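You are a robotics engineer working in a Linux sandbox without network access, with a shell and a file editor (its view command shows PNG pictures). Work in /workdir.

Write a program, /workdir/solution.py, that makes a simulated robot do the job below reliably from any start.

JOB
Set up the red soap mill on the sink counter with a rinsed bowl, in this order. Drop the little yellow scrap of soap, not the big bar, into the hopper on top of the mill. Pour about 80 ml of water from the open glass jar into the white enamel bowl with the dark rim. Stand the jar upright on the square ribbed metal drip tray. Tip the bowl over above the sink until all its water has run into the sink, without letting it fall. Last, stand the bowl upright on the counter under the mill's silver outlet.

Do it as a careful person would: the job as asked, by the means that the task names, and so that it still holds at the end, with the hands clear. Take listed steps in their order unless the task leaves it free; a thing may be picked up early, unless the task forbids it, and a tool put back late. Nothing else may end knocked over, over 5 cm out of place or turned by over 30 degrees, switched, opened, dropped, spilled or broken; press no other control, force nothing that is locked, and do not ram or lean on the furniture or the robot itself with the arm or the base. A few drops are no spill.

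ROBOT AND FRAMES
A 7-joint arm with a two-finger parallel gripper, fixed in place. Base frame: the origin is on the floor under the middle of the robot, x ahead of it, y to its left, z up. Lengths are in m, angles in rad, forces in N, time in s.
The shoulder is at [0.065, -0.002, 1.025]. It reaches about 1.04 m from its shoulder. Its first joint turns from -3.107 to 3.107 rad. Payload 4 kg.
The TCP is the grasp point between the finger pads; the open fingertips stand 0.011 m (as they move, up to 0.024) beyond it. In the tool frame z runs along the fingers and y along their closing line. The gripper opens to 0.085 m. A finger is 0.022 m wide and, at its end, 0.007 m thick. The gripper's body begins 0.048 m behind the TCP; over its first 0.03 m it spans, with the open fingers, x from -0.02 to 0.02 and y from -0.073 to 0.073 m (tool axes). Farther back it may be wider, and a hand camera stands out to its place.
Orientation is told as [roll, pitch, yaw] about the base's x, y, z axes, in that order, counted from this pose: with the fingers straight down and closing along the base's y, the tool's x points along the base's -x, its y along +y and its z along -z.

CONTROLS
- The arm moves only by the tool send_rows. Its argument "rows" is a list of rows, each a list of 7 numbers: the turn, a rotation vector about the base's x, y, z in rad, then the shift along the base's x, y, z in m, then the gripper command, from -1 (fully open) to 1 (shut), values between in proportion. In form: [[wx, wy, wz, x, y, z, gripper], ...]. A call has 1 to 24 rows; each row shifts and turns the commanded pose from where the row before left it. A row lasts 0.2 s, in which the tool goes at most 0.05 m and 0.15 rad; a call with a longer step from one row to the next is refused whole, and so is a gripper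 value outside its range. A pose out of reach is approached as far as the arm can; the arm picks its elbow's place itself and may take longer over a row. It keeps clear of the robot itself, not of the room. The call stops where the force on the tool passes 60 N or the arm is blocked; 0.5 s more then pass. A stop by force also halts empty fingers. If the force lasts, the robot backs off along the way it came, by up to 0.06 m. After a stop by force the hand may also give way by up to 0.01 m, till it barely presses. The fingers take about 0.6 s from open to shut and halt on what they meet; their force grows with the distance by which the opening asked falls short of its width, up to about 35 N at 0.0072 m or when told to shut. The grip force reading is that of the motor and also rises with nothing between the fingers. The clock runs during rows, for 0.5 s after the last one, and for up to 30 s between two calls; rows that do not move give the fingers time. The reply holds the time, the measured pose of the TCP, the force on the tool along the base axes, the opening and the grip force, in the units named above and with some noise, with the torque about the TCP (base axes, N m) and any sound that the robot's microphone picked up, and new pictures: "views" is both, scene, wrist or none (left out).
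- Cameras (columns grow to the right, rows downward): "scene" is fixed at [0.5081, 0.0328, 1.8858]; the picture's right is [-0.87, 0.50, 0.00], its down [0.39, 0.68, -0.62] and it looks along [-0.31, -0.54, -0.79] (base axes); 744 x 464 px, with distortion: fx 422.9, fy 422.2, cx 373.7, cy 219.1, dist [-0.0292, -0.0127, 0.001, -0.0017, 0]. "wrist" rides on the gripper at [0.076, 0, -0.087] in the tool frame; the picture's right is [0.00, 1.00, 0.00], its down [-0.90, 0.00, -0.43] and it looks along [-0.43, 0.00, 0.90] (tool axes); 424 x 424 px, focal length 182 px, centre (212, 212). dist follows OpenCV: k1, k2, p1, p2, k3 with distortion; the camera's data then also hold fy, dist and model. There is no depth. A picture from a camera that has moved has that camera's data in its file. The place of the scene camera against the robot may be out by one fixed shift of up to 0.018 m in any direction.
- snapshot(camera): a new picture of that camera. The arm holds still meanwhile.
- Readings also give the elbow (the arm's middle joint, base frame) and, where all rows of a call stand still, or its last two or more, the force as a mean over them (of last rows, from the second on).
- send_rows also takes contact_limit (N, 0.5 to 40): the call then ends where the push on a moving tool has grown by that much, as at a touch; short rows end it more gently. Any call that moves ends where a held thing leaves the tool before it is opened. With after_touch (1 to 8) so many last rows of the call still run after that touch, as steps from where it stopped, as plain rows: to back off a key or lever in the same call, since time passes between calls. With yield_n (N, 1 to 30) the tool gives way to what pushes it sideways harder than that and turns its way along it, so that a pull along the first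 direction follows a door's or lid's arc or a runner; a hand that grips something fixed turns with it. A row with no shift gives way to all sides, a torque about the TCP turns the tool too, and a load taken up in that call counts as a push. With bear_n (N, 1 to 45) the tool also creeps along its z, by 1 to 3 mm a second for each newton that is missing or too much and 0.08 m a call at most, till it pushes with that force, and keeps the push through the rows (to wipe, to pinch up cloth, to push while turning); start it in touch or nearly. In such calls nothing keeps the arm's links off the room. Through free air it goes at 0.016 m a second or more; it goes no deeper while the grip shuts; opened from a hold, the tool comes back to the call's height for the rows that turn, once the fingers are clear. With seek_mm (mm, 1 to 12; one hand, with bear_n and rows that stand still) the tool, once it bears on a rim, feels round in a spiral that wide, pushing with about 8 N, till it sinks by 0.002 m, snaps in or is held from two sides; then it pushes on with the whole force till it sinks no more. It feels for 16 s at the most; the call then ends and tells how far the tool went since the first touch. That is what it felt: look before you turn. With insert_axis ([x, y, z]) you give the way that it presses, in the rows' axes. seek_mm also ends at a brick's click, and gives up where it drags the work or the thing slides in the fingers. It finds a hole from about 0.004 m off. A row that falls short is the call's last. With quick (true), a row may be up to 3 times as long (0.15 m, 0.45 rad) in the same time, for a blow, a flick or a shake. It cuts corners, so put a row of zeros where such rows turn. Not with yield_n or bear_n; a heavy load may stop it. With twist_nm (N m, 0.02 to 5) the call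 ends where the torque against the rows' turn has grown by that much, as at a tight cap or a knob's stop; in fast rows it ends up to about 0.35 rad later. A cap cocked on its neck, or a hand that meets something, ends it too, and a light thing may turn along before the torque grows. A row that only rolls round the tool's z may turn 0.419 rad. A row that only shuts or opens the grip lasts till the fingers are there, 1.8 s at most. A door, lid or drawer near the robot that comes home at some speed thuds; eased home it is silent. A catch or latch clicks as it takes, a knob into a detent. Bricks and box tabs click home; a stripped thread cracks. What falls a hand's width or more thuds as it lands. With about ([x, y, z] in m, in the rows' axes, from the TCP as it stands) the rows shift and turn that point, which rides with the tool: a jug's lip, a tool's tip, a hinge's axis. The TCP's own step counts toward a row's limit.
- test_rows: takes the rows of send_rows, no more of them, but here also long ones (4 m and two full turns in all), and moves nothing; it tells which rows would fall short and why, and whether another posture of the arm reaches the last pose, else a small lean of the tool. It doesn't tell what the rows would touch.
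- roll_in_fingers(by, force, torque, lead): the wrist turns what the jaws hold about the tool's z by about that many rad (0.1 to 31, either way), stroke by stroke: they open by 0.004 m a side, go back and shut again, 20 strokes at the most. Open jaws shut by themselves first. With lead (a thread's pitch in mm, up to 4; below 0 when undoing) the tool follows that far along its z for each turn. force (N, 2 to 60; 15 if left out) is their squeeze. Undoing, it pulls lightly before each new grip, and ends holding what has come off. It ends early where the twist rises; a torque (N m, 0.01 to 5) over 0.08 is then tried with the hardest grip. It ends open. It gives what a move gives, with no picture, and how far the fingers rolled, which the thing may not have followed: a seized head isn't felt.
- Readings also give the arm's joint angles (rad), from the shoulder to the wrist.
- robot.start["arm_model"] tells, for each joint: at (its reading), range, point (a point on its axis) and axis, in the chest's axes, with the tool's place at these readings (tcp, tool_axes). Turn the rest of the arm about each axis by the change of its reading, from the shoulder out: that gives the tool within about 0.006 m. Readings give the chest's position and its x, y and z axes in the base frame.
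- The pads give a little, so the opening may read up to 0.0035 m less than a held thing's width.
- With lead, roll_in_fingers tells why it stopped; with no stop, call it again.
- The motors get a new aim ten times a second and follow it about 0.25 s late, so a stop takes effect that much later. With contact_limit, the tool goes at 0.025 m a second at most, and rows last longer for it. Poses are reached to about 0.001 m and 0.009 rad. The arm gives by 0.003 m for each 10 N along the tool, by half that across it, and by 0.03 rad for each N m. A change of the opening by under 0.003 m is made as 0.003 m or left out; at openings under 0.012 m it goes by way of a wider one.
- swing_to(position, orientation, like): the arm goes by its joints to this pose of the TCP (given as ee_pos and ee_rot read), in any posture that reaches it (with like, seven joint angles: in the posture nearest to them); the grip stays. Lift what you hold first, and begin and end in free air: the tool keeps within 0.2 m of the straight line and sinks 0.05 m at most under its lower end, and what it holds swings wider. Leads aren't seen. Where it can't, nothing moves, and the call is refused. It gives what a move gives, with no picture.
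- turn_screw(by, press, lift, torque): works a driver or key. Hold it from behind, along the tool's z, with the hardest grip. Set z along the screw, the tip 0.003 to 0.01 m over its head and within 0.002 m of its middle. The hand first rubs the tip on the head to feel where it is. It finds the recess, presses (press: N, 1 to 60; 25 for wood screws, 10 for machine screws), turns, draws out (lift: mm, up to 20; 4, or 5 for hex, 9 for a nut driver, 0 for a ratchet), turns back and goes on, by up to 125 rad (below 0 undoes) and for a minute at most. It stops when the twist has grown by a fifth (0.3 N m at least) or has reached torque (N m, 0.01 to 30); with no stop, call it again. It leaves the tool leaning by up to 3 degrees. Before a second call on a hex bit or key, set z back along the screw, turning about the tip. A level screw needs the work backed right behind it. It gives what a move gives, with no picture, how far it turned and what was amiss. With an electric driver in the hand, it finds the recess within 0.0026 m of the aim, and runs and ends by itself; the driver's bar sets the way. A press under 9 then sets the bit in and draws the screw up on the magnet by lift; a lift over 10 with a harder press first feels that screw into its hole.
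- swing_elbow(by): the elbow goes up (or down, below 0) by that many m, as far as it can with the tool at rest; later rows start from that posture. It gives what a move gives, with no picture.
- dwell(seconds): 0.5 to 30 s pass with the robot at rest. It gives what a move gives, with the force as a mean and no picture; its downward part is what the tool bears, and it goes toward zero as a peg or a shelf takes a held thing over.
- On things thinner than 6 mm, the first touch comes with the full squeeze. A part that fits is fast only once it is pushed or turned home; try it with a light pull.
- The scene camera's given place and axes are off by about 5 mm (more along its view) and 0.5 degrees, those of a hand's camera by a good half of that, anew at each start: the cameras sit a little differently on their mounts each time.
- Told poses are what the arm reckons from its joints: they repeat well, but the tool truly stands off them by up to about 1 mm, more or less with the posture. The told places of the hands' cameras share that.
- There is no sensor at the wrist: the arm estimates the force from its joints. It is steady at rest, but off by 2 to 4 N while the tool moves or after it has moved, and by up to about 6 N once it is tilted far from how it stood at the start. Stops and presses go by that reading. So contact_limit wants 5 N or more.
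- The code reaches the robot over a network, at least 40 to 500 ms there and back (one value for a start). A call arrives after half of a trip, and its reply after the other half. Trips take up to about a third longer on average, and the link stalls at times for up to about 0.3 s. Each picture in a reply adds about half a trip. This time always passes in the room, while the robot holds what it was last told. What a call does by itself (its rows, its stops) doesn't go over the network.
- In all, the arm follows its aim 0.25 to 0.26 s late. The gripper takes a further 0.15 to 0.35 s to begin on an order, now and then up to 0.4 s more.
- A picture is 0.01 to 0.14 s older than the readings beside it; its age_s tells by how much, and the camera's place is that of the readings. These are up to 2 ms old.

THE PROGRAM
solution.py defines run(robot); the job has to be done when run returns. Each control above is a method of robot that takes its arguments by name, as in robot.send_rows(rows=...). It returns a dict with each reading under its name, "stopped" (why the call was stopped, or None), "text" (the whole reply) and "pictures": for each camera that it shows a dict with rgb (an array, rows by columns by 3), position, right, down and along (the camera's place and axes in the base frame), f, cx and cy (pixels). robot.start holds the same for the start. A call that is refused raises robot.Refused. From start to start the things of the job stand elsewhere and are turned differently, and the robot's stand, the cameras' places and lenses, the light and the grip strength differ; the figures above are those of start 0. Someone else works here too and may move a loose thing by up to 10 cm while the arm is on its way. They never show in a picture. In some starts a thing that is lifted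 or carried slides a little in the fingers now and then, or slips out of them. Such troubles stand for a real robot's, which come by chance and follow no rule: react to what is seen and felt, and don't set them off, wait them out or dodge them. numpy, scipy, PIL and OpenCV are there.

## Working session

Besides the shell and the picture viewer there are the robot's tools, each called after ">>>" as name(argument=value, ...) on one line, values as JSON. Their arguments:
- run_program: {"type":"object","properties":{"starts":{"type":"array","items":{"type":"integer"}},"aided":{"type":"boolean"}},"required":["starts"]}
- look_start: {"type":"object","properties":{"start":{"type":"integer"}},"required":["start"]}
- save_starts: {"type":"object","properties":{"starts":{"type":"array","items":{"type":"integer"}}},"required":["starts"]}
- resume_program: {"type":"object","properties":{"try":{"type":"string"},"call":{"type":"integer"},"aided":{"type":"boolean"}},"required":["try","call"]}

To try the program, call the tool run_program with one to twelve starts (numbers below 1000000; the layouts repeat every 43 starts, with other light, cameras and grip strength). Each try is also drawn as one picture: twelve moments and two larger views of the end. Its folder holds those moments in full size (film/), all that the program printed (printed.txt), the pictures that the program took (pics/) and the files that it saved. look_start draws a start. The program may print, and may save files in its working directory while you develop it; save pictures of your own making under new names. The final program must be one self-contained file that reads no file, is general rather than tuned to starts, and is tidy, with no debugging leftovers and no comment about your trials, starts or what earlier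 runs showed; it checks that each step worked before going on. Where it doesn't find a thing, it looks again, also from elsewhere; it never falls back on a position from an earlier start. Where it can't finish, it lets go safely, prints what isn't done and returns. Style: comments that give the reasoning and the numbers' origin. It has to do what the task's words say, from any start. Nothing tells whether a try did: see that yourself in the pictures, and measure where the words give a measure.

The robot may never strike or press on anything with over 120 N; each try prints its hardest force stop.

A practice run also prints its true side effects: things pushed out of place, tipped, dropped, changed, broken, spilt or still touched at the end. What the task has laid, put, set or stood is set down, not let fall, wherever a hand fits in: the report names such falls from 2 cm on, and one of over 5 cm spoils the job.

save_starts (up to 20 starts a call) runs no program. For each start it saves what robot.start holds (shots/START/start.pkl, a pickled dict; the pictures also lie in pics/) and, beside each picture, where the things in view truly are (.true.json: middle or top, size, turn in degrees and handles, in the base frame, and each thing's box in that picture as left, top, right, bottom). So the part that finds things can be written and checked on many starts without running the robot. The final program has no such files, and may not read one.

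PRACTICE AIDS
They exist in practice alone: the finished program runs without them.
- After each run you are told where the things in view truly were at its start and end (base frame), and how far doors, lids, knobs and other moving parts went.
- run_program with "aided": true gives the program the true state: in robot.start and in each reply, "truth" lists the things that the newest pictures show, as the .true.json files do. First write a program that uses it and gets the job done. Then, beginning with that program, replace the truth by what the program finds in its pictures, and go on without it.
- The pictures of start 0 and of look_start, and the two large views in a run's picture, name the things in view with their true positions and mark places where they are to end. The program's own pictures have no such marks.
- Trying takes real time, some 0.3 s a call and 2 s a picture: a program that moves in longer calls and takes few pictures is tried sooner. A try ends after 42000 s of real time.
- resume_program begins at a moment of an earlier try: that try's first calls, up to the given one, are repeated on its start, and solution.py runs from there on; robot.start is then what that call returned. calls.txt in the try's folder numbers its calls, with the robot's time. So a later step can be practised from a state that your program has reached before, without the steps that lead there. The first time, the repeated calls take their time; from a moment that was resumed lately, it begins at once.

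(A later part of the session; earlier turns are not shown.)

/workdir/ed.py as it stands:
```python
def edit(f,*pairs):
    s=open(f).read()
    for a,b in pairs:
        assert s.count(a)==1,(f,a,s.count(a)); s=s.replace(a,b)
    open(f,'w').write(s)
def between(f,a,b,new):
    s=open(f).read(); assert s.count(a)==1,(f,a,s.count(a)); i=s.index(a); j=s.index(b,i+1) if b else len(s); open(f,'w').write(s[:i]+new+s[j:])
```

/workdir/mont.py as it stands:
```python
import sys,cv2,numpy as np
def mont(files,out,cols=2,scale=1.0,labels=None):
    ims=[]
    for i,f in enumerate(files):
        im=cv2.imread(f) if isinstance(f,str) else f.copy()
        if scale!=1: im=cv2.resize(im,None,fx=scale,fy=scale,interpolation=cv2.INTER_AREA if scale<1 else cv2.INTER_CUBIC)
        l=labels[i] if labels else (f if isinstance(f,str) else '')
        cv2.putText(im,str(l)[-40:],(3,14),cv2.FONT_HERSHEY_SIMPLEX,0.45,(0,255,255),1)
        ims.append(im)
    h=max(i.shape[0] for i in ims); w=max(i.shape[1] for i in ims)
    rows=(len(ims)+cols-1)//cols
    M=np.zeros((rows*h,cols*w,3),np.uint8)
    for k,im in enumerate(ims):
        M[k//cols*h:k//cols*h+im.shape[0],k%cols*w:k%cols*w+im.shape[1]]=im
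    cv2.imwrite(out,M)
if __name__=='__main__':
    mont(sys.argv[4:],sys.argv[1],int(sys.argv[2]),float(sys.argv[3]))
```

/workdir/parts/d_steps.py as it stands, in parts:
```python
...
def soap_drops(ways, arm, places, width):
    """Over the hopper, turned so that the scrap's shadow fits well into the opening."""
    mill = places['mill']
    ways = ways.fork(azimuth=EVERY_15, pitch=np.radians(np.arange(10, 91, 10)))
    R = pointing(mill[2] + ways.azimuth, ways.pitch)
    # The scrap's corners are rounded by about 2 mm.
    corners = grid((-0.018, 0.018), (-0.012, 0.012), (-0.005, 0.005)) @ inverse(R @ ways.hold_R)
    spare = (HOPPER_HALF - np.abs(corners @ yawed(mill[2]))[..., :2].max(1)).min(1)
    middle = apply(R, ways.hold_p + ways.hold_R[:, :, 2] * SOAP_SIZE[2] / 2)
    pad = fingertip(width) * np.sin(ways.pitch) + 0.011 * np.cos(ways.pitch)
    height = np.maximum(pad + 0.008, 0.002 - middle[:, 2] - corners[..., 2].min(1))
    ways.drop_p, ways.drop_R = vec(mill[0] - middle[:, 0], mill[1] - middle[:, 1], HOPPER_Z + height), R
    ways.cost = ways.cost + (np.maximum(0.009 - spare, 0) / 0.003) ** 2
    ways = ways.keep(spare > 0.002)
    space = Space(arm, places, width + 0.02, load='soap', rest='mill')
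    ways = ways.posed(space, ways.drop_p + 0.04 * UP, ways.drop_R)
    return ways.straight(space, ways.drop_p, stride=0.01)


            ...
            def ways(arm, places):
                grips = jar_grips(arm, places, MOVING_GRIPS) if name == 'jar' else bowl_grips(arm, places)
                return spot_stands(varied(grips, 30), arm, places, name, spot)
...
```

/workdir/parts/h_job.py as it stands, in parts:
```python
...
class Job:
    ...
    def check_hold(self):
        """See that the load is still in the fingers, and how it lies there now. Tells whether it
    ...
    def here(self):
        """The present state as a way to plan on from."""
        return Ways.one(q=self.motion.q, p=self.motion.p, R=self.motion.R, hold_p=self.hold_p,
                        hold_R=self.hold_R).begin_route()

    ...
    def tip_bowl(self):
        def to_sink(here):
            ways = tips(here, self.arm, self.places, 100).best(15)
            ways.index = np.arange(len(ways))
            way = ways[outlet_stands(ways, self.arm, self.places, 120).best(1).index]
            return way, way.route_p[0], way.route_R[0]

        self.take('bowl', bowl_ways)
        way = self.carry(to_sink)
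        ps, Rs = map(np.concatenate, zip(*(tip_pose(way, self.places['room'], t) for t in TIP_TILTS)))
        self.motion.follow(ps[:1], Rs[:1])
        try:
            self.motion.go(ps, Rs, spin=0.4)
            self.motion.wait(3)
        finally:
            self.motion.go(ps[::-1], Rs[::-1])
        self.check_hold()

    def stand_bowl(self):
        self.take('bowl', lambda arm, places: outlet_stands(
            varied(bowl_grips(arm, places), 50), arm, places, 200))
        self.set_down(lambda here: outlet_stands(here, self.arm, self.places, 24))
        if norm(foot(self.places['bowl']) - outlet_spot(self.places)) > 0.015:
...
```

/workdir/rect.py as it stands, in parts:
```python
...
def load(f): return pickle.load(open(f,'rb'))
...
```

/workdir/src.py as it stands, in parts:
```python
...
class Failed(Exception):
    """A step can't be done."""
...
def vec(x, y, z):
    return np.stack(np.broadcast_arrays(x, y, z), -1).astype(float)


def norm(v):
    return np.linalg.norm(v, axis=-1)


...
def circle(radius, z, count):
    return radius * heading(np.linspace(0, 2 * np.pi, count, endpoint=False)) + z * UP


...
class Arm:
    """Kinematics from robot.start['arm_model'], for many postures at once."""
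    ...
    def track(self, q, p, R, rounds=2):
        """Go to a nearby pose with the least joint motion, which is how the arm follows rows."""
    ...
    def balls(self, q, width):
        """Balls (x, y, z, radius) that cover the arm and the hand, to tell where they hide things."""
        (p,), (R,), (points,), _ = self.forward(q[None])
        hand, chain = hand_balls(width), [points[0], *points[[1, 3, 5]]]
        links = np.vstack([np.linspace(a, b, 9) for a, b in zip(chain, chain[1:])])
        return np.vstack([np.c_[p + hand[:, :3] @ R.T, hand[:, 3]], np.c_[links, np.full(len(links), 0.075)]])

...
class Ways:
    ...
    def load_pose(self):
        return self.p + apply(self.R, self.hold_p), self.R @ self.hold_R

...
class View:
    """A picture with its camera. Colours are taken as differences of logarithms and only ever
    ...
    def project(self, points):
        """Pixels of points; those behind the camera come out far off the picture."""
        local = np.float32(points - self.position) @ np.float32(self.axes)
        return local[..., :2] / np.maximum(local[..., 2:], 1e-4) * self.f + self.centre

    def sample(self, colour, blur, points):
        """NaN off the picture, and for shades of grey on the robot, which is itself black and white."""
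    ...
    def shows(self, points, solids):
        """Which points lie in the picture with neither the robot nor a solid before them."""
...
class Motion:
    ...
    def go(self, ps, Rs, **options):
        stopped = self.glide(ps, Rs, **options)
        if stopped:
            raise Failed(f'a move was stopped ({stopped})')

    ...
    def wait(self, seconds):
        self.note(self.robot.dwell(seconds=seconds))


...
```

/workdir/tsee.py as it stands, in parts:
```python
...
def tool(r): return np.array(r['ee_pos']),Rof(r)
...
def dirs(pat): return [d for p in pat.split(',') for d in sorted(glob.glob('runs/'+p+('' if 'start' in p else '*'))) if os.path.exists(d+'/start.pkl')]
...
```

>>> run_program(starts=[105,106,107,108,110,111])

```text
start 105: the program ran to its end; ended at 216 s after 128 calls; force stops 0; side effects: none; picture: runs/015_start105/film.png
truly, at the start (base frame, m): soap end middle [0.405, -0.421, 0.916], turned -76.0 degrees; soap mill hopper top [0.53, -0.5, 1.086], turned -90.0 degrees; glass jar middle [0.483, -0.24, 0.996], turned -112.0 degrees; enamel bowl middle [0.52, -0.106, 0.94], turned 70.0 degrees; drip tray top [0.705, -0.26, 0.911], turned -180.0 degrees; sink bowl middle [0.696, 0.22, 0.752], turned -90.0 degrees; mill catch spot top [0.53, -0.412, 0.91], turned -180.0 degrees
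truly, at the end (base frame, m): soap end middle [0.526, -0.502, 1.091], turned -103.0 degrees; soap mill hopper top [0.53, -0.5, 1.086], turned -90.0 degrees; glass jar middle [0.702, -0.259, 1.0], turned -126.0 degrees; enamel bowl middle [0.53, -0.411, 0.94], turned 18.0 degrees; drip tray top [0.705, -0.26, 0.911], turned 180.0 degrees; sink bowl middle [0.696, 0.22, 0.752], turned -90.0 degrees; mill catch spot top [0.53, -0.412, 0.91], turned -180.0 degrees; soap mill crank middle [0.53, -0.517, 1.045], turned to 0.0 degrees (shut 0.0, open 360.0); ribbed drip tray middle [0.705, -0.26, 0.916], turned 180.0 degrees; soap mill pusher middle [0.67, -0.47, 0.951], turned -90.0 degrees; top wash counter drawer middle [0.627, -0.509, 0.787], slid to 0.0 (shut 0.0, open 0.475); iron water filter tap middle [0.83, -0.291, 1.229], turned to 0.0 degrees (shut 0.0, open 90.0); conditioner dispenser plunger middle [0.835, -0.51, 1.178], slid to -0.0 (shut 0.0, open 0.022); laundry soap bar middle [0.875, -0.13, 0.927], turned -90.0 degrees; dosing cup middle [0.525, -0.74, 0.948], turned -90.0 degrees; second wash counter drawer middle [0.627, -0.509, 0.641], slid to 0.0 (shut 0.0, open 0.475)
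truly, parts that move: iron water filter tap turns from 0 (shut) to 90 (open) degrees: 0 at the start, 0 to 0 on the way, 0 at the end; soap mill crank turns from 0 (shut) to 360 (open) degrees: -0 at the start, -0 to -0 on the way, 0 at the end; conditioner dispenser plunger slides from 0 (shut) to 22 (open) mm: -0 at the start, -0 to -0 on the way, -0 at the end; top wash counter drawer slides from 0 (shut) to 475 (open) mm: 0 at the start, 0 to 0 on the way, 0 at the end; detergent dispenser plunger slides from 0 (shut) to 22 (open) mm: -0 at the start, -0 to -0 on the way, -0 at the end; second wash counter drawer slides from 0 (shut) to 475 (open) mm: 0 at the start, 0 to 0 on the way, 0 at the end; tap spout turns from 0 (shut) to 60 (open) degrees: 0 at the start, 0 to 0 on the way, 0 at the end; tap lever turns from 0 (shut) to 40 (open) degrees: -0 at the start, -0 to -0 on the way, -0 at the end
  change at call 8 [('bowl', 'new'), ('jar', 'new'), ('soap', 'new'), ('tray', 'new')]
  change at call 16 [('soap', 74)]
  level 68.3 call 67
  goal 39.6 tilt 88.4
  level 40.6 call 76
Poured about 77 ml.
All steps are done.
calls 128 pictures 53 t 215.6 cpu 39

start 106: the program ran to its end; ended at 250 s after 118 calls; force stops 0; side effects: none; picture: runs/015_start106/film.png
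truly, at the start (base frame, m): soap end middle [0.742, -0.184, 0.916], turned -68.0 degrees; soap mill hopper top [0.764, -0.014, 1.086], turned -45.0 degrees; glass jar middle [0.634, 0.21, 0.996], turned -32.0 degrees; enamel bowl middle [0.52, 0.1, 0.94], turned 116.0 degrees; drip tray top [0.792, 0.283, 0.911], turned -135.0 degrees; sink bowl middle [0.372, 0.613, 0.752], turned -45.0 degrees; mill catch spot top [0.701, 0.048, 0.91], turned -135.0 degrees; soap mill crank middle [0.776, -0.026, 1.045], turned to -0.0 degrees (shut 0.0, open 360.0); soap mill pusher middle [0.841, 0.106, 0.951], turned -45.0 degrees; ribbed drip tray middle [0.792, 0.283, 0.916], turned -135.0 degrees; iron water filter tap middle [0.828, 0.346, 1.229], turned to 0.0 degrees (shut 0.0, open 90.0)
truly, at the end (base frame, m): soap end middle [0.763, -0.024, 1.091], turned 135.0 degrees; soap mill hopper top [0.764, -0.014, 1.086], turned -45.0 degrees; glass jar middle [0.79, 0.283, 1.0], turned 28.0 degrees; enamel bowl middle [0.702, 0.048, 0.94], turned 126.0 degrees; drip tray top [0.792, 0.283, 0.911], turned -135.0 degrees; sink bowl middle [0.372, 0.613, 0.752], turned -45.0 degrees; mill catch spot top [0.701, 0.048, 0.91], turned -135.0 degrees; soap mill crank middle [0.776, -0.026, 1.045], turned to -0.0 degrees (shut 0.0, open 360.0); soap mill pusher middle [0.841, 0.106, 0.951], turned -45.0 degrees; ribbed drip tray middle [0.792, 0.283, 0.916], turned -135.0 degrees; top wash counter drawer middle [0.838, 0.048, 0.787], slid to 0.0 (shut 0.0, open 0.475); iron water filter tap middle [0.828, 0.346, 1.229], turned to 0.0 degrees (shut 0.0, open 90.0); conditioner dispenser plunger middle [0.986, 0.194, 1.178], slid to -0.0 (shut 0.0, open 0.022); laundry soap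 bar middle [0.82, 0.495, 0.927], turned -45.0 degrees; second wash counter drawer middle [0.838, 0.048, 0.641], slid to 0.0 (shut 0.0, open 0.475)
truly, parts that move: soap mill crank turns from 0 (shut) to 360 (open) degrees: -0 at the start, -0 to -0 on the way, -0 at the end; iron water filter tap turns from 0 (shut) to 90 (open) degrees: 0 at the start, 0 to 0 on the way, 0 at the end; conditioner dispenser plunger slides from 0 (shut) to 22 (open) mm: -0 at the start, -0 to -0 on the way, -0 at the end; top wash counter drawer slides from 0 (shut) to 475 (open) mm: 0 at the start, 0 to 0 on the way, 0 at the end; detergent dispenser plunger slides from 0 (shut) to 22 (open) mm: -0 at the start, -0 to -0 on the way, -0 at the end; second wash counter drawer slides from 0 (shut) to 475 (open) mm: 0 at the start, 0 to 0 on the way, 0 at the end; tap spout turns from 0 (shut) to 60 (open) degrees: 0 at the start, 0 to 0 on the way, 0 at the end; tap lever turns from 0 (shut) to 40 (open) degrees: -0 at the start, -0 to -0 on the way, -0 at the end
  change at call 7 [('bowl', 'new'), ('tray', 'new')]
  REFUSED 35 swing_to pour>take>pick>swing>swing>swing_leg it found no way there; nothing moved
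  level 59.8 call 58
  goal 31.1 tilt 90.5
  level 28.1 call 67
Poured about 88 ml.
All steps are done.
calls 118 pictures 48 t 248.6 cpu 44

start 107: the program ran to its end; ended at 211 s after 120 calls; force stops 0; side effects: none; picture: runs/015_start107/film.png
truly, at the start (base frame, m): soap end middle [0.165, -0.52, 0.916], turned -35.0 degrees; soap mill hopper top [0.021, -0.728, 1.086], turned -135.0 degrees; glass jar middle [0.173, -0.626, 0.996], turned 50.0 degrees; enamel bowl middle [0.327, -0.524, 0.94], turned -105.0 degrees; drip tray top [0.378, -0.746, 0.911], turned 135.0 degrees; sink bowl middle [0.648, -0.337, 0.752], turned -135.0 degrees; mill catch spot top [0.083, -0.666, 0.91], turned 135.0 degrees
truly, at the end (base frame, m): soap end middle [0.027, -0.73, 1.091], turned 37.0 degrees; soap mill hopper top [0.021, -0.728, 1.086], turned -135.0 degrees; glass jar middle [0.378, -0.746, 1.0], turned 36.0 degrees; enamel bowl middle [0.083, -0.668, 0.94], turned -146.0 degrees; drip tray top [0.378, -0.746, 0.911], turned 135.0 degrees; sink bowl middle [0.648, -0.337, 0.752], turned -135.0 degrees; mill catch spot top [0.083, -0.666, 0.91], turned 135.0 degrees; soap mill crank middle [0.009, -0.74, 1.045], turned to 0.0 degrees (shut 0.0, open 360.0); soap mill pusher middle [0.141, -0.806, 0.951], turned -135.0 degrees; ribbed drip tray middle [0.378, -0.746, 0.916], turned 135.0 degrees; top wash counter drawer middle [0.083, -0.803, 0.787], slid to 0.0 (shut 0.0, open 0.475); iron water filter tap middle [0.381, -0.793, 1.229], turned to 0.0 degrees (shut 0.0, open 90.0); conditioner dispenser plunger middle [0.23, -0.951, 1.178], slid to -0.0 (shut 0.0, open 0.022); dosing cup middle [-0.088, -0.958, 0.948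], turned -135.0 degrees; second wash counter drawer middle [0.083, -0.803, 0.641], slid to 0.0 (shut 0.0, open 0.475)
truly, parts that move: tap spout turns from 0 (shut) to 60 (open) degrees: 0 at the start, 0 to 0 on the way, 0 at the end; iron water filter tap turns from 0 (shut) to 90 (open) degrees: 0 at the start, 0 to 0 on the way, 0 at the end; soap mill crank turns from 0 (shut) to 360 (open) degrees: -0 at the start, -0 to -0 on the way, 0 at the end; conditioner dispenser plunger slides from 0 (shut) to 22 (open) mm: -0 at the start, -0 to -0 on the way, -0 at the end; top wash counter drawer slides from 0 (shut) to 475 (open) mm: 0 at the start, 0 to 0 on the way, 0 at the end; second wash counter drawer slides from 0 (shut) to 475 (open) mm: 0 at the start, 0 to 0 on the way, 0 at the end; tap lever turns from 0 (shut) to 40 (open) degrees: -0 at the start, -0 to -0 on the way, -0 at the end; kettle switch turns from 0 (shut) to 14 (open) degrees: 0 at the start, 0 to 0 on the way, 0 at the end
  change at call 6 [('bowl', 'new'), ('jar', 'new')]
  level 61.8 call 56
  goal 33.1 tilt 90.0
  level 34.6 call 66
Poured about 76 ml.
All steps are done.
calls 120 pictures 48 t 210.7 cpu 46

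start 108: the program ran to its end; ended at 284 s after 146 calls; force stops 0; side effects: none; picture: runs/015_start108/film.png
truly, at the start (base frame, m): soap end middle [0.354, 0.146, 0.916], turned 163.0 degrees; soap mill hopper top [0.658, 0.021, 1.086], turned -45.0 degrees; glass jar middle [0.786, 0.066, 0.996], turned -51.0 degrees; enamel bowl middle [0.424, 0.261, 0.94], turned -29.0 degrees; drip tray top [0.688, 0.316, 0.911], turned -135.0 degrees; sink bowl middle [0.266, 0.648, 0.752], turned -45.0 degrees; mill catch spot top [0.595, 0.083, 0.91], turned -135.0 degrees; soap mill crank middle [0.67, 0.009, 1.045], turned to -0.0 degrees (shut 0.0, open 360.0); soap mill pusher middle [0.735, 0.141, 0.951], turned -45.0 degrees
truly, at the end (base frame, m): soap mill hopper top [0.658, 0.021, 1.086], turned -45.0 degrees; glass jar middle [0.689, 0.314, 1.0], turned 23.0 degrees; enamel bowl middle [0.593, 0.084, 0.94], turned -54.0 degrees; drip tray top [0.688, 0.316, 0.911], turned -135.0 degrees; sink bowl middle [0.266, 0.648, 0.752], turned -45.0 degrees; mill catch spot top [0.595, 0.083, 0.91], turned -135.0 degrees; soap mill pusher middle [0.735, 0.141, 0.951], turned -45.0 degrees; ribbed drip tray middle [0.688, 0.316, 0.916], turned -135.0 degrees; top wash counter drawer middle [0.732, 0.083, 0.787], slid to 0.0 (shut 0.0, open 0.475); iron water filter tap middle [0.722, 0.381, 1.229], turned to 0.0 degrees (shut 0.0, open 90.0); conditioner dispenser plunger middle [0.88, 0.23, 1.178], slid to -0.0 (shut 0.0, open 0.022); laundry soap bar middle [0.716, 0.528, 0.927], turned -45.0 degrees; second wash counter drawer middle [0.732, 0.083, 0.641], slid to 0.0 (shut 0.0, open 0.475)
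truly, parts that move: soap mill crank turns from 0 (shut) to 360 (open) degrees: -0 at the start, -0 to -0 on the way, 0 at the end; iron water filter tap turns from 0 (shut) to 90 (open) degrees: 0 at the start, 0 to 0 on the way, 0 at the end; conditioner dispenser plunger slides from 0 (shut) to 22 (open) mm: -0 at the start, -0 to -0 on the way, -0 at the end; top wash counter drawer slides from 0 (shut) to 475 (open) mm: 0 at the start, 0 to 0 on the way, 0 at the end; detergent dispenser plunger slides from 0 (shut) to 22 (open) mm: -0 at the start, -0 to -0 on the way, -0 at the end; second wash counter drawer slides from 0 (shut) to 475 (open) mm: 0 at the start, 0 to 0 on the way, 0 at the end; tap lever turns from 0 (shut) to 40 (open) degrees: -0 at the start, -0 to -0 on the way, -0 at the end; tap spout turns from 0 (shut) to 60 (open) degrees: 0 at the start, 0 to 0 on the way, 0 at the end
  change at call 7 [('bowl', 'new')]
  level 67.3 call 87
  goal 38.6 tilt 88.6
  level 35.1 call 96
Poured about 90 ml.
  slid bowl call 123 [-5.  -1.   0.8] [ 1.9 -0.6 -0. ]
All steps are done.
calls 146 pictures 59 t 283.1 cpu 51

start 110: the program ran to its end; ended at 255 s after 130 calls; force stops 0; side effects: none; picture: runs/015_start110/film.png
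truly, at the start (base frame, m): soap end middle [0.442, -0.218, 0.916], turned -124.0 degrees; soap mill hopper top [0.53, -0.45, 1.086], turned -90.0 degrees; glass jar middle [0.617, -0.283, 0.996], turned 179.0 degrees; enamel bowl middle [0.44, -0.062, 0.94], turned 2.0 degrees; sink bowl middle [0.696, 0.27, 0.752], turned -90.0 degrees; mill catch spot top [0.53, -0.362, 0.91], turned -180.0 degrees; tap spout middle [0.852, 0.27, 1.182], turned to 0.0 degrees (shut 0.0, open 60.0); ribbed drip tray middle [0.76, -0.177, 0.916], turned -180.0 degrees
truly, at the end (base frame, m): soap mill hopper top [0.53, -0.45, 1.086], turned -90.0 degrees; glass jar middle [0.76, -0.181, 1.0], turned -166.0 degrees; enamel bowl middle [0.531, -0.362, 0.94], turned -14.0 degrees; drip tray top [0.76, -0.177, 0.911], turned -180.0 degrees; sink bowl middle [0.696, 0.27, 0.752], turned -90.0 degrees; mill catch spot top [0.53, -0.362, 0.91], turned -180.0 degrees; soap mill crank middle [0.53, -0.467, 1.045], turned to -0.0 degrees (shut 0.0, open 360.0); soap mill pusher middle [0.67, -0.42, 0.951], turned -90.0 degrees; ribbed drip tray middle [0.76, -0.177, 0.916], turned -180.0 degrees; top wash counter drawer middle [0.627, -0.459, 0.787], slid to 0.0 (shut 0.0, open 0.475); iron water filter tap middle [0.83, -0.241, 1.229], turned to 0.0 degrees (shut 0.0, open 90.0); conditioner dispenser plunger middle [0.835, -0.46, 1.178], slid to -0.0 (shut 0.0, open 0.022); dosing cup middle [0.58, -0.657, 0.948], turned -90.0 degrees; second wash counter drawer middle [0.627, -0.459, 0.641], slid to 0.0 (shut 0.0, open 0.475)
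truly, parts that move: tap spout turns from 0 (shut) to 60 (open) degrees: 0 at the start, 0 to 0 on the way, 0 at the end; tap lever turns from 0 (shut) to 40 (open) degrees: -0 at the start, -0 to -0 on the way, -0 at the end; soap mill crank turns from 0 (shut) to 360 (open) degrees: -0 at the start, -0 to -0 on the way, -0 at the end; iron water filter tap turns from 0 (shut) to 90 (open) degrees: 0 at the start, 0 to 0 on the way, 0 at the end; conditioner dispenser plunger slides from 0 (shut) to 22 (open) mm: -0 at the start, -0 to -0 on the way, -0 at the end; top wash counter drawer slides from 0 (shut) to 475 (open) mm: 0 at the start, 0 to 0 on the way, 0 at the end; second wash counter drawer slides from 0 (shut) to 475 (open) mm: 0 at the start, 0 to 0 on the way, 0 at the end; kettle switch turns from 0 (shut) to 14 (open) degrees: 0 at the start, 0 to 0 on the way, 0 at the end
  change at call 9 [('bowl', 'new')]
  change at call 13 [('jar', 'gone')]
  change at call 17 [('jar', 'new')]
  level 65.5 call 66
  goal 36.8 tilt 89.1
  level 37.1 call 76
Poured about 79 ml.
All steps are done.
calls 130 pictures 52 t 253.9 cpu 41

start 111: the program ran to its end; ended at 213 s after 118 calls; force stops 0; side effects: none; picture: runs/015_start111/film.png
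truly, at the start (base frame, m): soap end middle [0.015, -0.613, 0.916], turned 130.0 degrees; soap mill hopper top [-0.014, -0.764, 1.086], turned -135.0 degrees; glass jar middle [0.194, -0.651, 0.996], turned 1.0 degrees; enamel bowl middle [0.243, -0.482, 0.94], turned 88.0 degrees; sink bowl middle [0.613, -0.372, 0.752], turned -135.0 degrees; mill catch spot top [0.048, -0.701, 0.91], turned 135.0 degrees; sponge middle [0.727, 0.049, 0.926]; sponge middle [0.8, 0.121, 0.926]; kettle switch middle [0.895, -0.1, 0.948], turned to 0.0 degrees (shut 0.0, open 14.0)
truly, at the end (base frame, m): soap end middle [-0.012, -0.75, 1.105], turned 48.0 degrees; soap mill hopper top [-0.014, -0.764, 1.086], turned -135.0 degrees; glass jar middle [0.34, -0.734, 1.0], turned 16.0 degrees; enamel bowl middle [0.048, -0.702, 0.94], turned 46.0 degrees; sink bowl middle [0.613, -0.372, 0.752], turned -135.0 degrees; mill catch spot top [0.048, -0.701, 0.91], turned 135.0 degrees; soap mill crank middle [-0.026, -0.776, 1.045], turned to 0.0 degrees (shut 0.0, open 360.0); soap mill pusher middle [0.106, -0.841, 0.951], turned -135.0 degrees; ribbed drip tray middle [0.339, -0.735, 0.916], turned 135.0 degrees; top wash counter drawer middle [0.048, -0.838, 0.787], slid to 0.0 (shut 0.0, open 0.475); iron water filter tap middle [0.346, -0.828, 1.229], turned to 0.0 degrees (shut 0.0, open 90.0); conditioner dispenser plunger middle [0.194, -0.986, 1.178], slid to -0.0 (shut 0.0, open 0.022); dosing cup middle [-0.127, -0.948, 0.948], turned -135.0 degrees; second wash counter drawer middle [0.048, -0.838, 0.641], slid to 0.0 (shut 0.0, open 0.475)
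truly, parts that move: kettle switch turns from 0 (shut) to 14 (open) degrees: 0 at the start, 0 to 0 on the way, 0 at the end; tap spout turns from 0 (shut) to 60 (open) degrees: 0 at the start, 0 to 0 on the way, 0 at the end; iron water filter tap turns from 0 (shut) to 90 (open) degrees: 0 at the start, 0 to 0 on the way, 0 at the end; soap mill crank turns from 0 (shut) to 360 (open) degrees: -0 at the start, -0 to -0 on the way, 0 at the end; conditioner dispenser plunger slides from 0 (shut) to 22 (open) mm: -0 at the start, -0 to -0 on the way, -0 at the end; top wash counter drawer slides from 0 (shut) to 475 (open) mm: 0 at the start, 0 to 0 on the way, 0 at the end; detergent dispenser plunger slides from 0 (shut) to 22 (open) mm: -0 at the start, -0 to -0 on the way, -0 at the end; second wash counter drawer slides from 0 (shut) to 475 (open) mm: 0 at the start, 0 to 0 on the way, 0 at the end
  change at call 7 [('bowl', 'new')]
  level 66.3 call 55
  goal 37.6 tilt 88.9
  level 39.8 call 65
Poured about 74 ml.
All steps are done.
calls 118 pictures 48 t 212.9 cpu 41
```

```bash
cd /workdir && export OMP_NUM_THREADS=1 OPENBLAS_NUM_THREADS=1; cat look.py; cat > hop.py <<'E'
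from tsee import *
import sys
ims=[];L=[]
for d in dirs(sys.argv[1]):
    V=[pickle.load(open(f,'rb')) for f in sorted(glob.glob(d+'/v*.pkl'))]
    for i,v in enumerate(V):
        if 'soap_in_hopper' in v['who']:
            j=max(k for k in range(i) if V[k]['cam']=='wrist')
            for u in (V[j],v):
                w=S.View(u,[],u['mounts']['wrist']); c=np.int32(w.project(S.vec(*u['places']['mill'][:2],S.HOPPER_Z))).clip(100,324)
                ims.append(np.ascontiguousarray(u['rgb'][c[1]-100:c[1]+100,c[0]-100:c[0]+100,::-1])); L.append(d[5:]+'/%d'%i)
mont(ims,'v/a.png',int(sys.argv[2]),float(sys.argv[3]),L)
E
python3 hop.py 015 6 1.3
```

```text
"""key wrist views of runs: bowl before pick, bowl after tipping, end"""
import sys,glob,pickle,numpy as np,os
from mont import mont
ims=[];L=[]
for d in [d for p in sys.argv[1].split(',') for d in sorted(glob.glob('runs/'+p+('' if 'start' in p else '*')))]:
    V=[pickle.load(open(f,'rb')) for f in sorted(glob.glob(d+'/v*.pkl'))]
    W=[(i,v) for i,v in enumerate(V) if v['cam']=='wrist']
    for sel in ([x for x in W if x[1]['who'].startswith('tip_bowl>take>pick>')][:1],[x for x in W if x[1]['held']=='bowl' and x[1]['who'].startswith('tip_bowl')][-1:],W[-1:]):
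        for i,v in sel:
            im=v['rgb'][...,::-1].astype(float); ims.append(np.uint8(np.clip(im*200/np.percentile(im,85),0,255))); L.append('%s/%d'%(d[5:],i))
mont(ims,'v/a.png',int(sys.argv[2]),float(sys.argv[3]),L)
```

View /workdir/v/a.png

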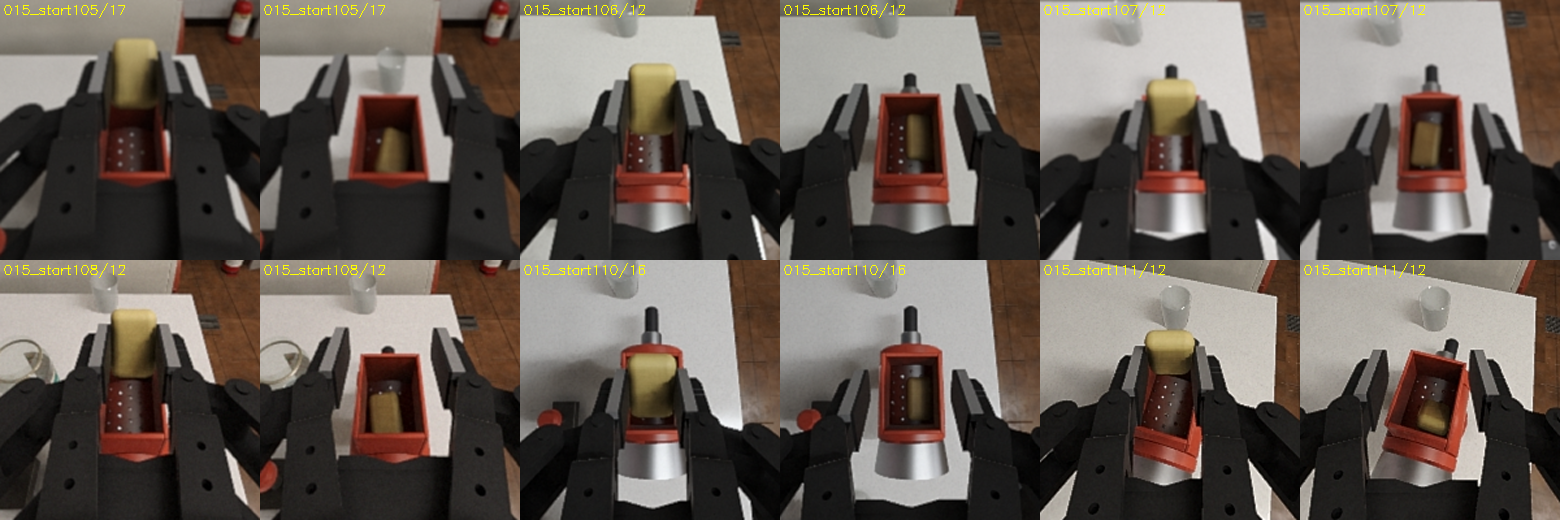

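View /workdir/runs/015_start111/film.png

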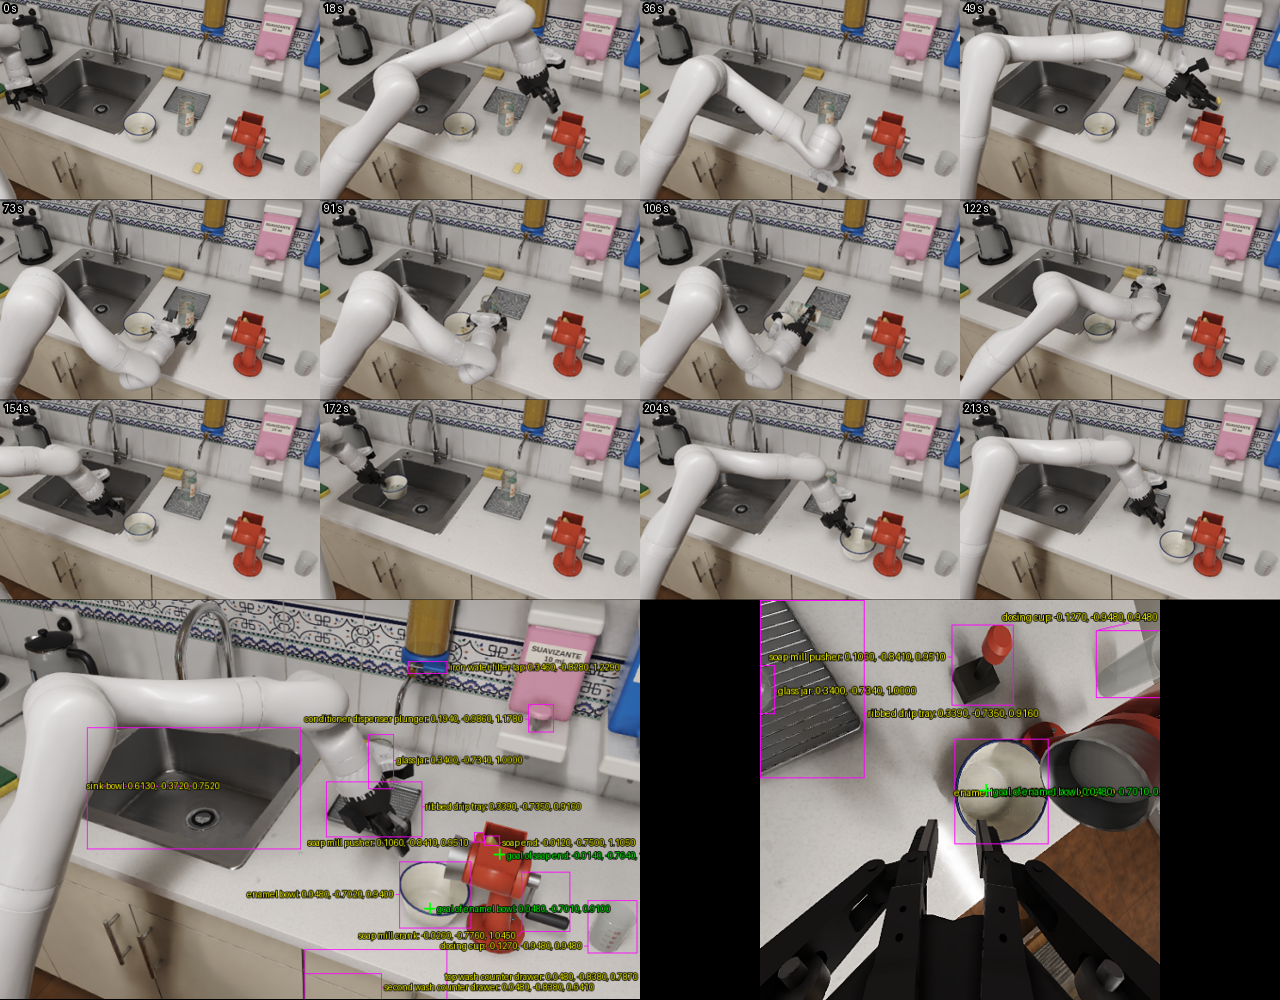

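```bash
cd /workdir && export OMP_NUM_THREADS=1 OPENBLAS_NUM_THREADS=1 && cat > tw9.py <<'E'
from tsee import *
import sys
from scipy.spatial.transform import Rotation as Ro
R14={13:(85.4,49.8),2:(85.8,49.0),10:(90.4,30.3),4:(87.4,45.3),14:(87.0,46.0),18:(89.1,34.8)}
for d in dirs(sys.argv[1]):
    n=int(d.split('start')[1]); L=pickle.load(open(d+'/log.pkl','rb')); txt=open(d+'/printed.txt').read(); arm=S.Arm(pickle.load(open(d+'/start.pkl','rb')))
    try: tilt,after=R14[n] if '014' in d else (float(re.findall(r'tilt ([\d.]+)',txt)[0]),float(re.findall(r'level ([\d.]+)',txt)[1]))
    except IndexError: continue
    first=float(re.findall(r'level ([\d.]+)',txt)[0])
    for k,(c,name,who,kw,r) in enumerate(L):
        if re.search('(pour_down_to|pour_once)>through',who):
            a=L[k-1][4]; p,R=tool(a); p1,R1=tool(r); q=np.array(a['joint angles']); rows=np.array(kw['rows']); ax=rows[3,:3]/np.linalg.norm(rows[3,:3])
            Rk,pk,qq=R,p,q
            for row in rows[:12]:
                Rk=Ro.from_rotvec(row[:3]).as_matrix()@Rk; pk=pk+row[3:6]; qq=arm.track(qq[None],pk[None],Rk[None])[0]
            up=lambda R:abs(np.degrees(np.arcsin(R[2,1])))
            print(d[5:],'first %.1f tilt %.1f res %+.1f'%(first,tilt,after-(41-3.95*(tilt-88))),'brink %+.2f end %+.2f'%(up(R)-66,up(R1)-66),'dt %.1f'%(r['t']-a['t']),'reach %.2f'%np.linalg.norm(p[:2]),'grip %.0f'%r['grasp_force'],'dq',(qq-q).round(2),'q6 %.2f'%q[5])
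            break
E
python3 tw9.py 014,015 | sort -k7 -g
```

```text
015_start108 first 67.3 tilt 88.6 res -3.5 brink -0.24 end +0.05 dt 7.2 reach 0.58 grip 33 dq [ 0.04  0.03  0.04  0.04  0.07 -0.07 -0.46] q6 -1.43
015_start106 first 59.8 tilt 90.5 res -3.0 brink -0.03 end +0.17 dt 7.8 reach 0.62 grip 28 dq [ 0.04  0.03  0.04  0.05  0.08 -0.09 -0.51] q6 -1.31
014_start18 first 63.3 tilt 89.1 res -1.9 brink -0.33 end +0.25 dt 6.1 reach 0.50 grip 32 dq [ 0.04  0.04  0.06 -0.04 -0.06  0.14 -0.32] q6 0.89
014_start13 first 77.5 tilt 85.4 res -1.5 brink -0.22 end +0.20 dt 5.8 reach 0.69 grip 44 dq [ 0.03  0.16  0.13 -0.   -0.03  0.02  0.15] q6 -0.87
014_start10 first 58.3 tilt 90.4 res -1.2 brink -0.01 end +0.20 dt 6.3 reach 0.63 grip 31 dq [ 0.06  0.03  0.08  0.05  0.08 -0.05 -0.49] q6 -1.31
014_start2 first 76.0 tilt 85.8 res -0.7 brink -0.30 end +0.34 dt 5.9 reach 0.36 grip 34 dq [ 0.04  0.05  0.04 -0.03 -0.02 -0.11 -0.31] q6 -1.67
015_start110 first 65.5 tilt 89.1 res +0.4 brink -0.19 end +0.13 dt 7.2 reach 0.53 grip 26 dq [ 0.04  0.04  0.04  0.04  0.06 -0.09 -0.47] q6 -1.46
014_start14 first 71.3 tilt 87.0 res +1.0 brink +0.35 end +0.22 dt 6.3 reach 0.73 grip 22 dq [-0.02  0.02 -0.02  0.04  0.1  -0.12 -0.42] q6 -1.18
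015_start105 first 68.3 tilt 88.4 res +1.2 brink -0.23 end +0.19 dt 6.2 reach 0.59 grip 37 dq [ 0.02  0.02  0.01  0.03 -0.06 -0.1   0.45] q6 -1.30
015_start107 first 61.8 tilt 90.0 res +1.5 brink -0.13 end +0.35 dt 6.1 reach 0.68 grip 30 dq [-0.08  0.06 -0.08  0.04  0.1  -0.21 -0.41] q6 -1.22
014_start4 first 69.8 tilt 87.4 res +1.9 brink -0.24 end +0.31 dt 6.2 reach 0.69 grip 33 dq [-0.02  0.05 -0.04 -0.05 -0.04 -0.08 -0.36] q6 -1.58
015_start111 first 66.3 tilt 88.9 res +2.4 brink -0.26 end +0.30 dt 6.4 reach 0.61 grip 25 dq [ 0.03  0.03  0.04  0.03 -0.07 -0.16  0.43] q6 -1.27
```

```bash
cd /workdir && export OMP_NUM_THREADS=1 OPENBLAS_NUM_THREADS=1 && cat > tw10.py <<'E'
from tsee import *
for d in dirs('015,014_start10'):
    L=pickle.load(open(d+'/log.pkl','rb')); print(d)
    for k,(c,name,who,kw,r) in enumerate(L):
        if re.search('(pour_down_to|pour_once)>through',who):
            for j in range(k-5,k+3):
                c,name,who,kw,r=L[j]; print('   ',c,name,who[-40:],len(kw.get('rows',[])),'dt %.2f'%(r['t']-L[j-1][4]['t']),'extra %.2f'%(r['t']-L[j-1][4]['t']-0.2*len(kw.get('rows',[]))-0.5))
            if d.endswith('106'): print(L[k][4]['text'])
E
python3 tw10.py
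```

```text
runs/015_start105
    60 send_rows pour>carry>follow>go>glide>through>send 4 dt 3.90 extra 2.60
    61 send_rows pour>carry>follow>go>glide>through>send 4 dt 1.40 extra 0.10
    62 send_rows pour>carry>follow>go>glide>through>send 3 dt 1.20 extra 0.10
    66 dwell pour>_measure>measure_level>wait 0 dt 2.40 extra 1.90
    68 send_rows pour>pour_once>go>glide>through>send 18 dt 4.20 extra 0.10
    72 send_rows pour>pour_once>through>send 24 dt 6.20 extra 0.90
    73 send_rows pour>pour_once>go>glide>through>send 18 dt 4.10 extra -0.00
    75 dwell ur>pour_once>_measure>measure_level>wait 0 dt 2.00 extra 1.50
runs/015_start106
    51 send_rows pour>carry>follow>go>glide>through>send 3 dt 3.90 extra 2.80
    52 send_rows pour>carry>follow>go>glide>through>send 3 dt 1.50 extra 0.40
    53 send_rows pour>carry>follow>go>glide>through>send 3 dt 1.40 extra 0.30
    57 dwell pour>_measure>measure_level>wait 0 dt 4.00 extra 3.50
    59 send_rows pour>pour_once>go>glide>through>send 18 dt 4.90 extra 0.80
    63 send_rows pour>pour_once>through>send 24 dt 7.80 extra 2.50
    64 send_rows pour>pour_once>go>glide>through>send 18 dt 4.40 extra 0.30
    66 dwell ur>pour_once>_measure>measure_level>wait 0 dt 2.80 extra 2.30
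t: 127.3
ee_pos: [0.5918, 0.1651, 1.0302]
ee_rot: [-1.44, 0.396, 1.038]
force: [1.0, 0.9, -2.2]
ft_torque: [0.23, 0.49, -0.15]
width: 0.062
grasp_force: 27.6
joint angles: [1.004, 0.723, 0.18, 1.911, -1.585, -1.304, -0.654]
elbow: [0.2148, 0.2331, 1.3391]
joints allow a turn about the tool's z of: [2.269, -3.665]
chest position: [0.0003, -0.0001, 1.0248]
chest axes: [[1.0, 0.0, -0.0001], [0.0, 1.0, 0.0], [0.0001, 0.0, 1.0]]
runs/015_start107
    50 send_rows pour>carry>follow>go>glide>through>send 8 dt 2.20 extra 0.10
    51 send_rows pour>carry>follow>go>glide>through>send 3 dt 1.20 extra 0.10
    55 dwell pour>_measure>measure_level>wait 0 dt 2.40 extra 1.90
    57 send_rows r>pour_once>follow>go>glide>through>send 2 dt 1.10 extra 0.20
    58 send_rows pour>pour_once>go>glide>through>send 18 dt 4.10 extra -0.00
    62 send_rows pour>pour_once>through>send 24 dt 6.10 extra 0.80
    63 send_rows pour>pour_once>go>glide>through>send 18 dt 4.20 extra 0.10
    65 dwell ur>pour_once>_measure>measure_level>wait 0 dt 2.00 extra 1.50
runs/015_start108
    80 send_rows pour>carry>follow>go>glide>through>send 8 dt 4.10 extra 2.00
    81 send_rows pour>carry>follow>go>glide>through>send 8 dt 2.30 extra 0.20
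    82 send_rows pour>carry>follow>go>glide>through>send 3 dt 1.40 extra 0.30
    86 dwell pour>_measure>measure_level>wait 0 dt 3.30 extra 2.80
    88 send_rows pour>pour_once>go>glide>through>send 18 dt 4.70 extra 0.60
    92 send_rows pour>pour_once>through>send 24 dt 7.20 extra 1.90
    93 send_rows pour>pour_once>go>glide>through>send 18 dt 4.30 extra 0.20
    95 dwell ur>pour_once>_measure>measure_level>wait 0 dt 2.40 extra 1.90
runs/015_start110
    60 send_rows pour>carry>follow>go>glide>through>send 8 dt 2.40 extra 0.30
    61 send_rows pour>carry>follow>go>glide>through>send 3 dt 1.50 extra 0.40
    65 dwell pour>_measure>measure_level>wait 0 dt 3.50 extra 3.00
    67 send_rows r>pour_once>follow>go>glide>through>send 2 dt 1.70 extra 0.80
    68 send_rows pour>pour_once>go>glide>through>send 18 dt 4.50 extra 0.40
    72 send_rows pour>pour_once>through>send 24 dt 7.20 extra 1.90
    73 send_rows pour>pour_once>go>glide>through>send 18 dt 4.50 extra 0.40
    75 dwell ur>pour_once>_measure>measure_level>wait 0 dt 2.70 extra 2.20
runs/015_start111
    49 send_rows pour>carry>follow>go>glide>through>send 3 dt 1.90 extra 0.80
    50 send_rows pour>carry>follow>go>glide>through>send 3 dt 1.40 extra 0.30
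    54 dwell pour>_measure>measure_level>wait 0 dt 2.60 extra 2.10
    56 send_rows r>pour_once>follow>go>glide>through>send 2 dt 1.10 extra 0.20
    57 send_rows pour>pour_once>go>glide>through>send 18 dt 4.20 extra 0.10
    61 send_rows pour>pour_once>through>send 24 dt 6.40 extra 1.10
    62 send_rows pour>pour_once>go>glide>through>send 18 dt 4.20 extra 0.10
    64 dwell ur>pour_once>_measure>measure_level>wait 0 dt 2.10 extra 1.60
runs/014_start10
    26 send_rows carry>follow>go>glide>through>send 6 dt 3.10 extra 1.40
    27 send_rows carry>follow>go>glide>through>send 7 dt 2.10 extra 0.20
    28 send_rows carry>follow>go>glide>through>send 3 dt 1.40 extra 0.30
    30 dwell _measure>measure_level>wait 0 dt 2.50 extra 2.00
    32 send_rows pour_down_to>go>glide>through>send 18 dt 4.80 extra 0.70
    34 send_rows pour_down_to>through>send 24 dt 6.30 extra 1.00
    35 send_rows pour_down_to>go>glide>through>send 18 dt 4.30 extra 0.20
    37 dwell pour_down_to>_measure>measure_level>wait 0 dt 2.60 extra 2.10
```

```bash
cd /workdir && export OMP_NUM_THREADS=1 OPENBLAS_NUM_THREADS=1 && python3 look.py 015 6 0.62
```

```text
(no output)
```

View /workdir/v/a.png

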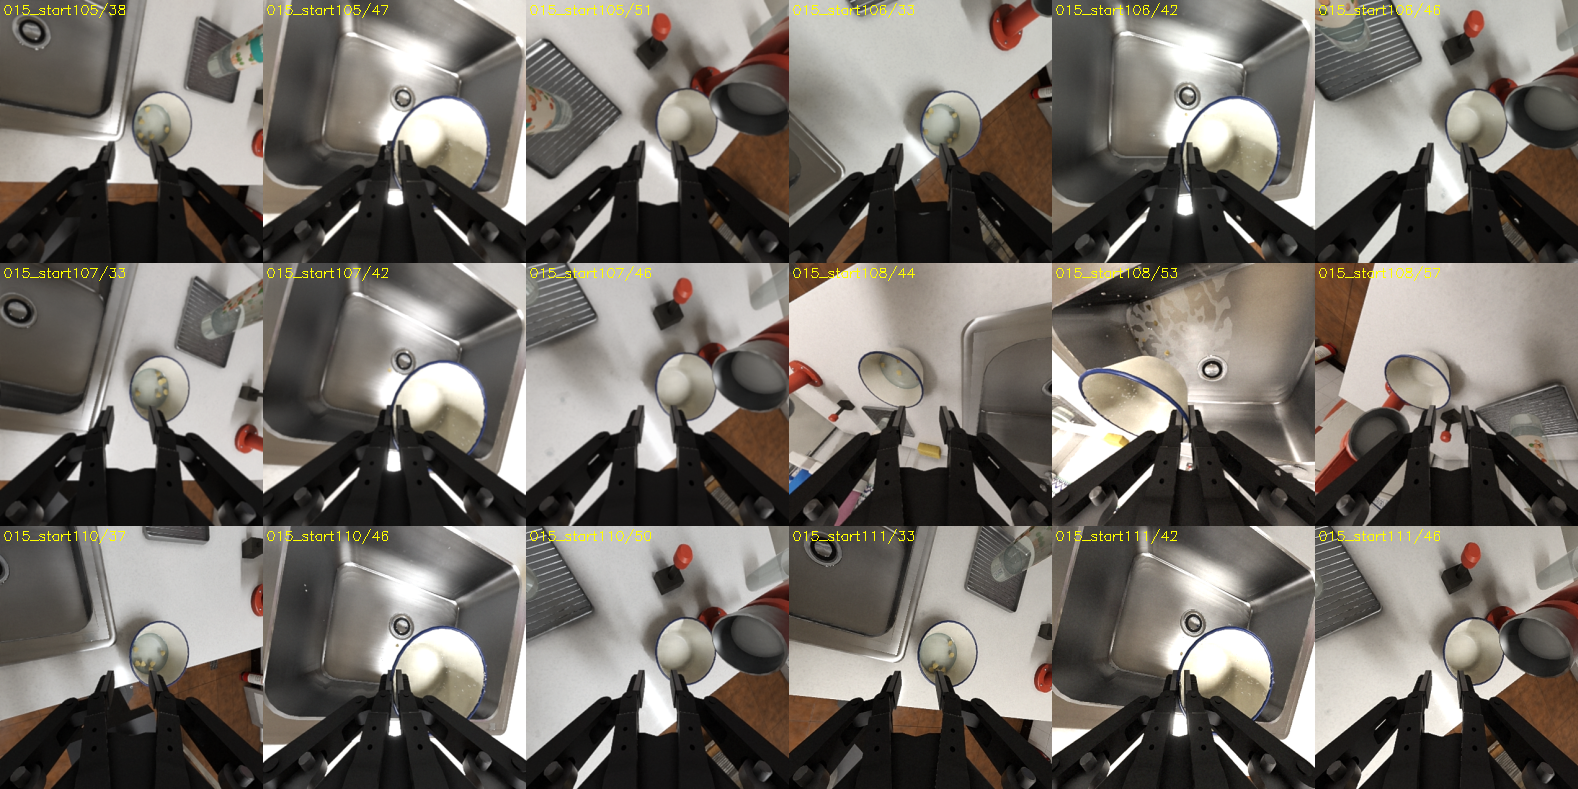

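```bash
cd /workdir && export OMP_NUM_THREADS=1 OPENBLAS_NUM_THREADS=1 && cat > tb1.py <<'E'
from tsee import *
import sys
for d in dirs(sys.argv[1]):
    V=[pickle.load(open(f,'rb')) for f in sorted(glob.glob(d+'/v*.pkl'))]; arm=S.Arm(pickle.load(open(d+'/start.pkl','rb'))); o=d[5:]
    for i,v in enumerate(V):
        if v['held']=='bowl' and 'check_hold' in v['who']:
            r=v['reading']; p,R=tool(r); w=S.View(v,arm.balls(np.array(r['joint angles']),r['width']),v.get('mounts',{}).get('wrist',np.zeros(6))); h=V[min(i+1,len(V)-1)]['hold']
            P,A=p+R@h[0],R@h[1]; eye=(w.position-P)@A
            def seen(pts):
                t=(S.BOWL_H-pts[:,2])/(eye[2]-pts[:,2]); at=pts+t[:,None]*(eye-pts)
                ok=(S.norm(at[:,:2])<S.BOWL_R-0.006)&w.shows(P+pts@A.T,[]); return pts[ok]
            low=seen(np.vstack([S.circle(r,0.018,24) for r in(0.012,0.024,0.036)])); hi=seen(S.circle(0.053,0.042,48))
            f=lambda c,pts:np.median(w.sample(c,1,P+pts@A.T)) if len(pts) else np.nan
            o+=' | %d,%d b%+.3f g%+.3f'%(len(low),len(hi),f('blue',low)-f('blue',hi),f('green',low)-f('green',hi))
    print(o)
E
python3 tb1.py 012,015
```

```text
012_start17 | 32,16 b+0.011 g+0.015 | 30,16 b+0.018 g+0.014 | 30,16 b-0.123 g+0.026 | 30,16 b-0.011 g+0.002
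012_start7 | 53,21 b+0.082 g-0.004 | 51,21 b+0.033 g+0.014 | 52,21 b+0.013 g-0.004 | 53,21 b+0.075 g-0.016
012_start8 | 52,21 b+0.027 g+0.022 | 52,21 b+0.027 g+0.018 | 51,21 b-0.005 g+0.003 | 54,21 b+0.091 g-0.017
015_start105 | 49,21 b+0.026 g+0.019 | 50,21 b+0.011 g+0.018 | 49,21 b+0.006 g-0.004 | 50,21 b+0.093 g-0.023
015_start106 | 52,21 b+0.080 g-0.002 | 53,21 b+0.047 g+0.012 | 50,21 b+0.016 g-0.004 | 51,21 b+0.055 g-0.011
015_start107 | 49,20 b+0.024 g+0.019 | 48,20 b+0.018 g+0.021 | 49,20 b-0.008 g+0.002 | 51,21 b+0.078 g-0.015
015_start108 | 31,16 b+0.054 g+0.008 | 32,16 b+0.115 g-0.009 | 32,16 b+0.053 g-0.011 | 31,16 b+0.023 g-0.002
015_start110 | 57,21 b+0.056 g+0.007 | 54,20 b+0.025 g+0.018 | 56,21 b-0.013 g+0.000 | 56,21 b+0.084 g-0.018
015_start111 | 57,21 b+0.024 g+0.017 | 54,21 b+0.028 g+0.015 | 57,21 b-0.008 g+0.003 | 56,21 b+0.077 g-0.011
```

```bash
cd /workdir && export OMP_NUM_THREADS=1 OPENBLAS_NUM_THREADS=1 && python3 - <<'E'
from ed import *
edit('parts/h_job.py',("""            self.motion.wait(3)
        finally:
            self.motion.go(ps[::-1], Rs[::-1])
        self.check_hold()
""","""            self.motion.wait(3)
            # The wall lies level at a tilt of 73 degrees; well past that, no water stays.
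            self.check_hold()
            if self.here().load_pose()[1][0, 2, 2] > np.cos(np.radians(100)):
                raise Failed("the bowl didn't tip over")
        finally:
            self.motion.go(ps[::-1], Rs[::-1])
        self.check_hold()
"""))
edit('parts/d_steps.py',("""    ways.cost = ways.cost + (np.maximum(0.009 - spare, 0) / 0.003) ** 2
""","""    # Let go end first, it may stay standing on the drum.
    ways.cost = ways.cost + (np.maximum(0.009 - spare, 0) / 0.003) ** 2 + 4 * (R @ ways.hold_R)[:, 2, 0] ** 2
"""))
E
python3 build.py dev_truth.py dev_log.py && timeout 500 python3 mock.py "[25,22]" 2>&1 | tail -20
```

```text
25  calls 167 swing 10 cpu 27 | Poured about 98 ml. / All steps are done.
22  calls 210 swing 11 cpu 36 | Poured about 98 ml. / All steps are done.
```

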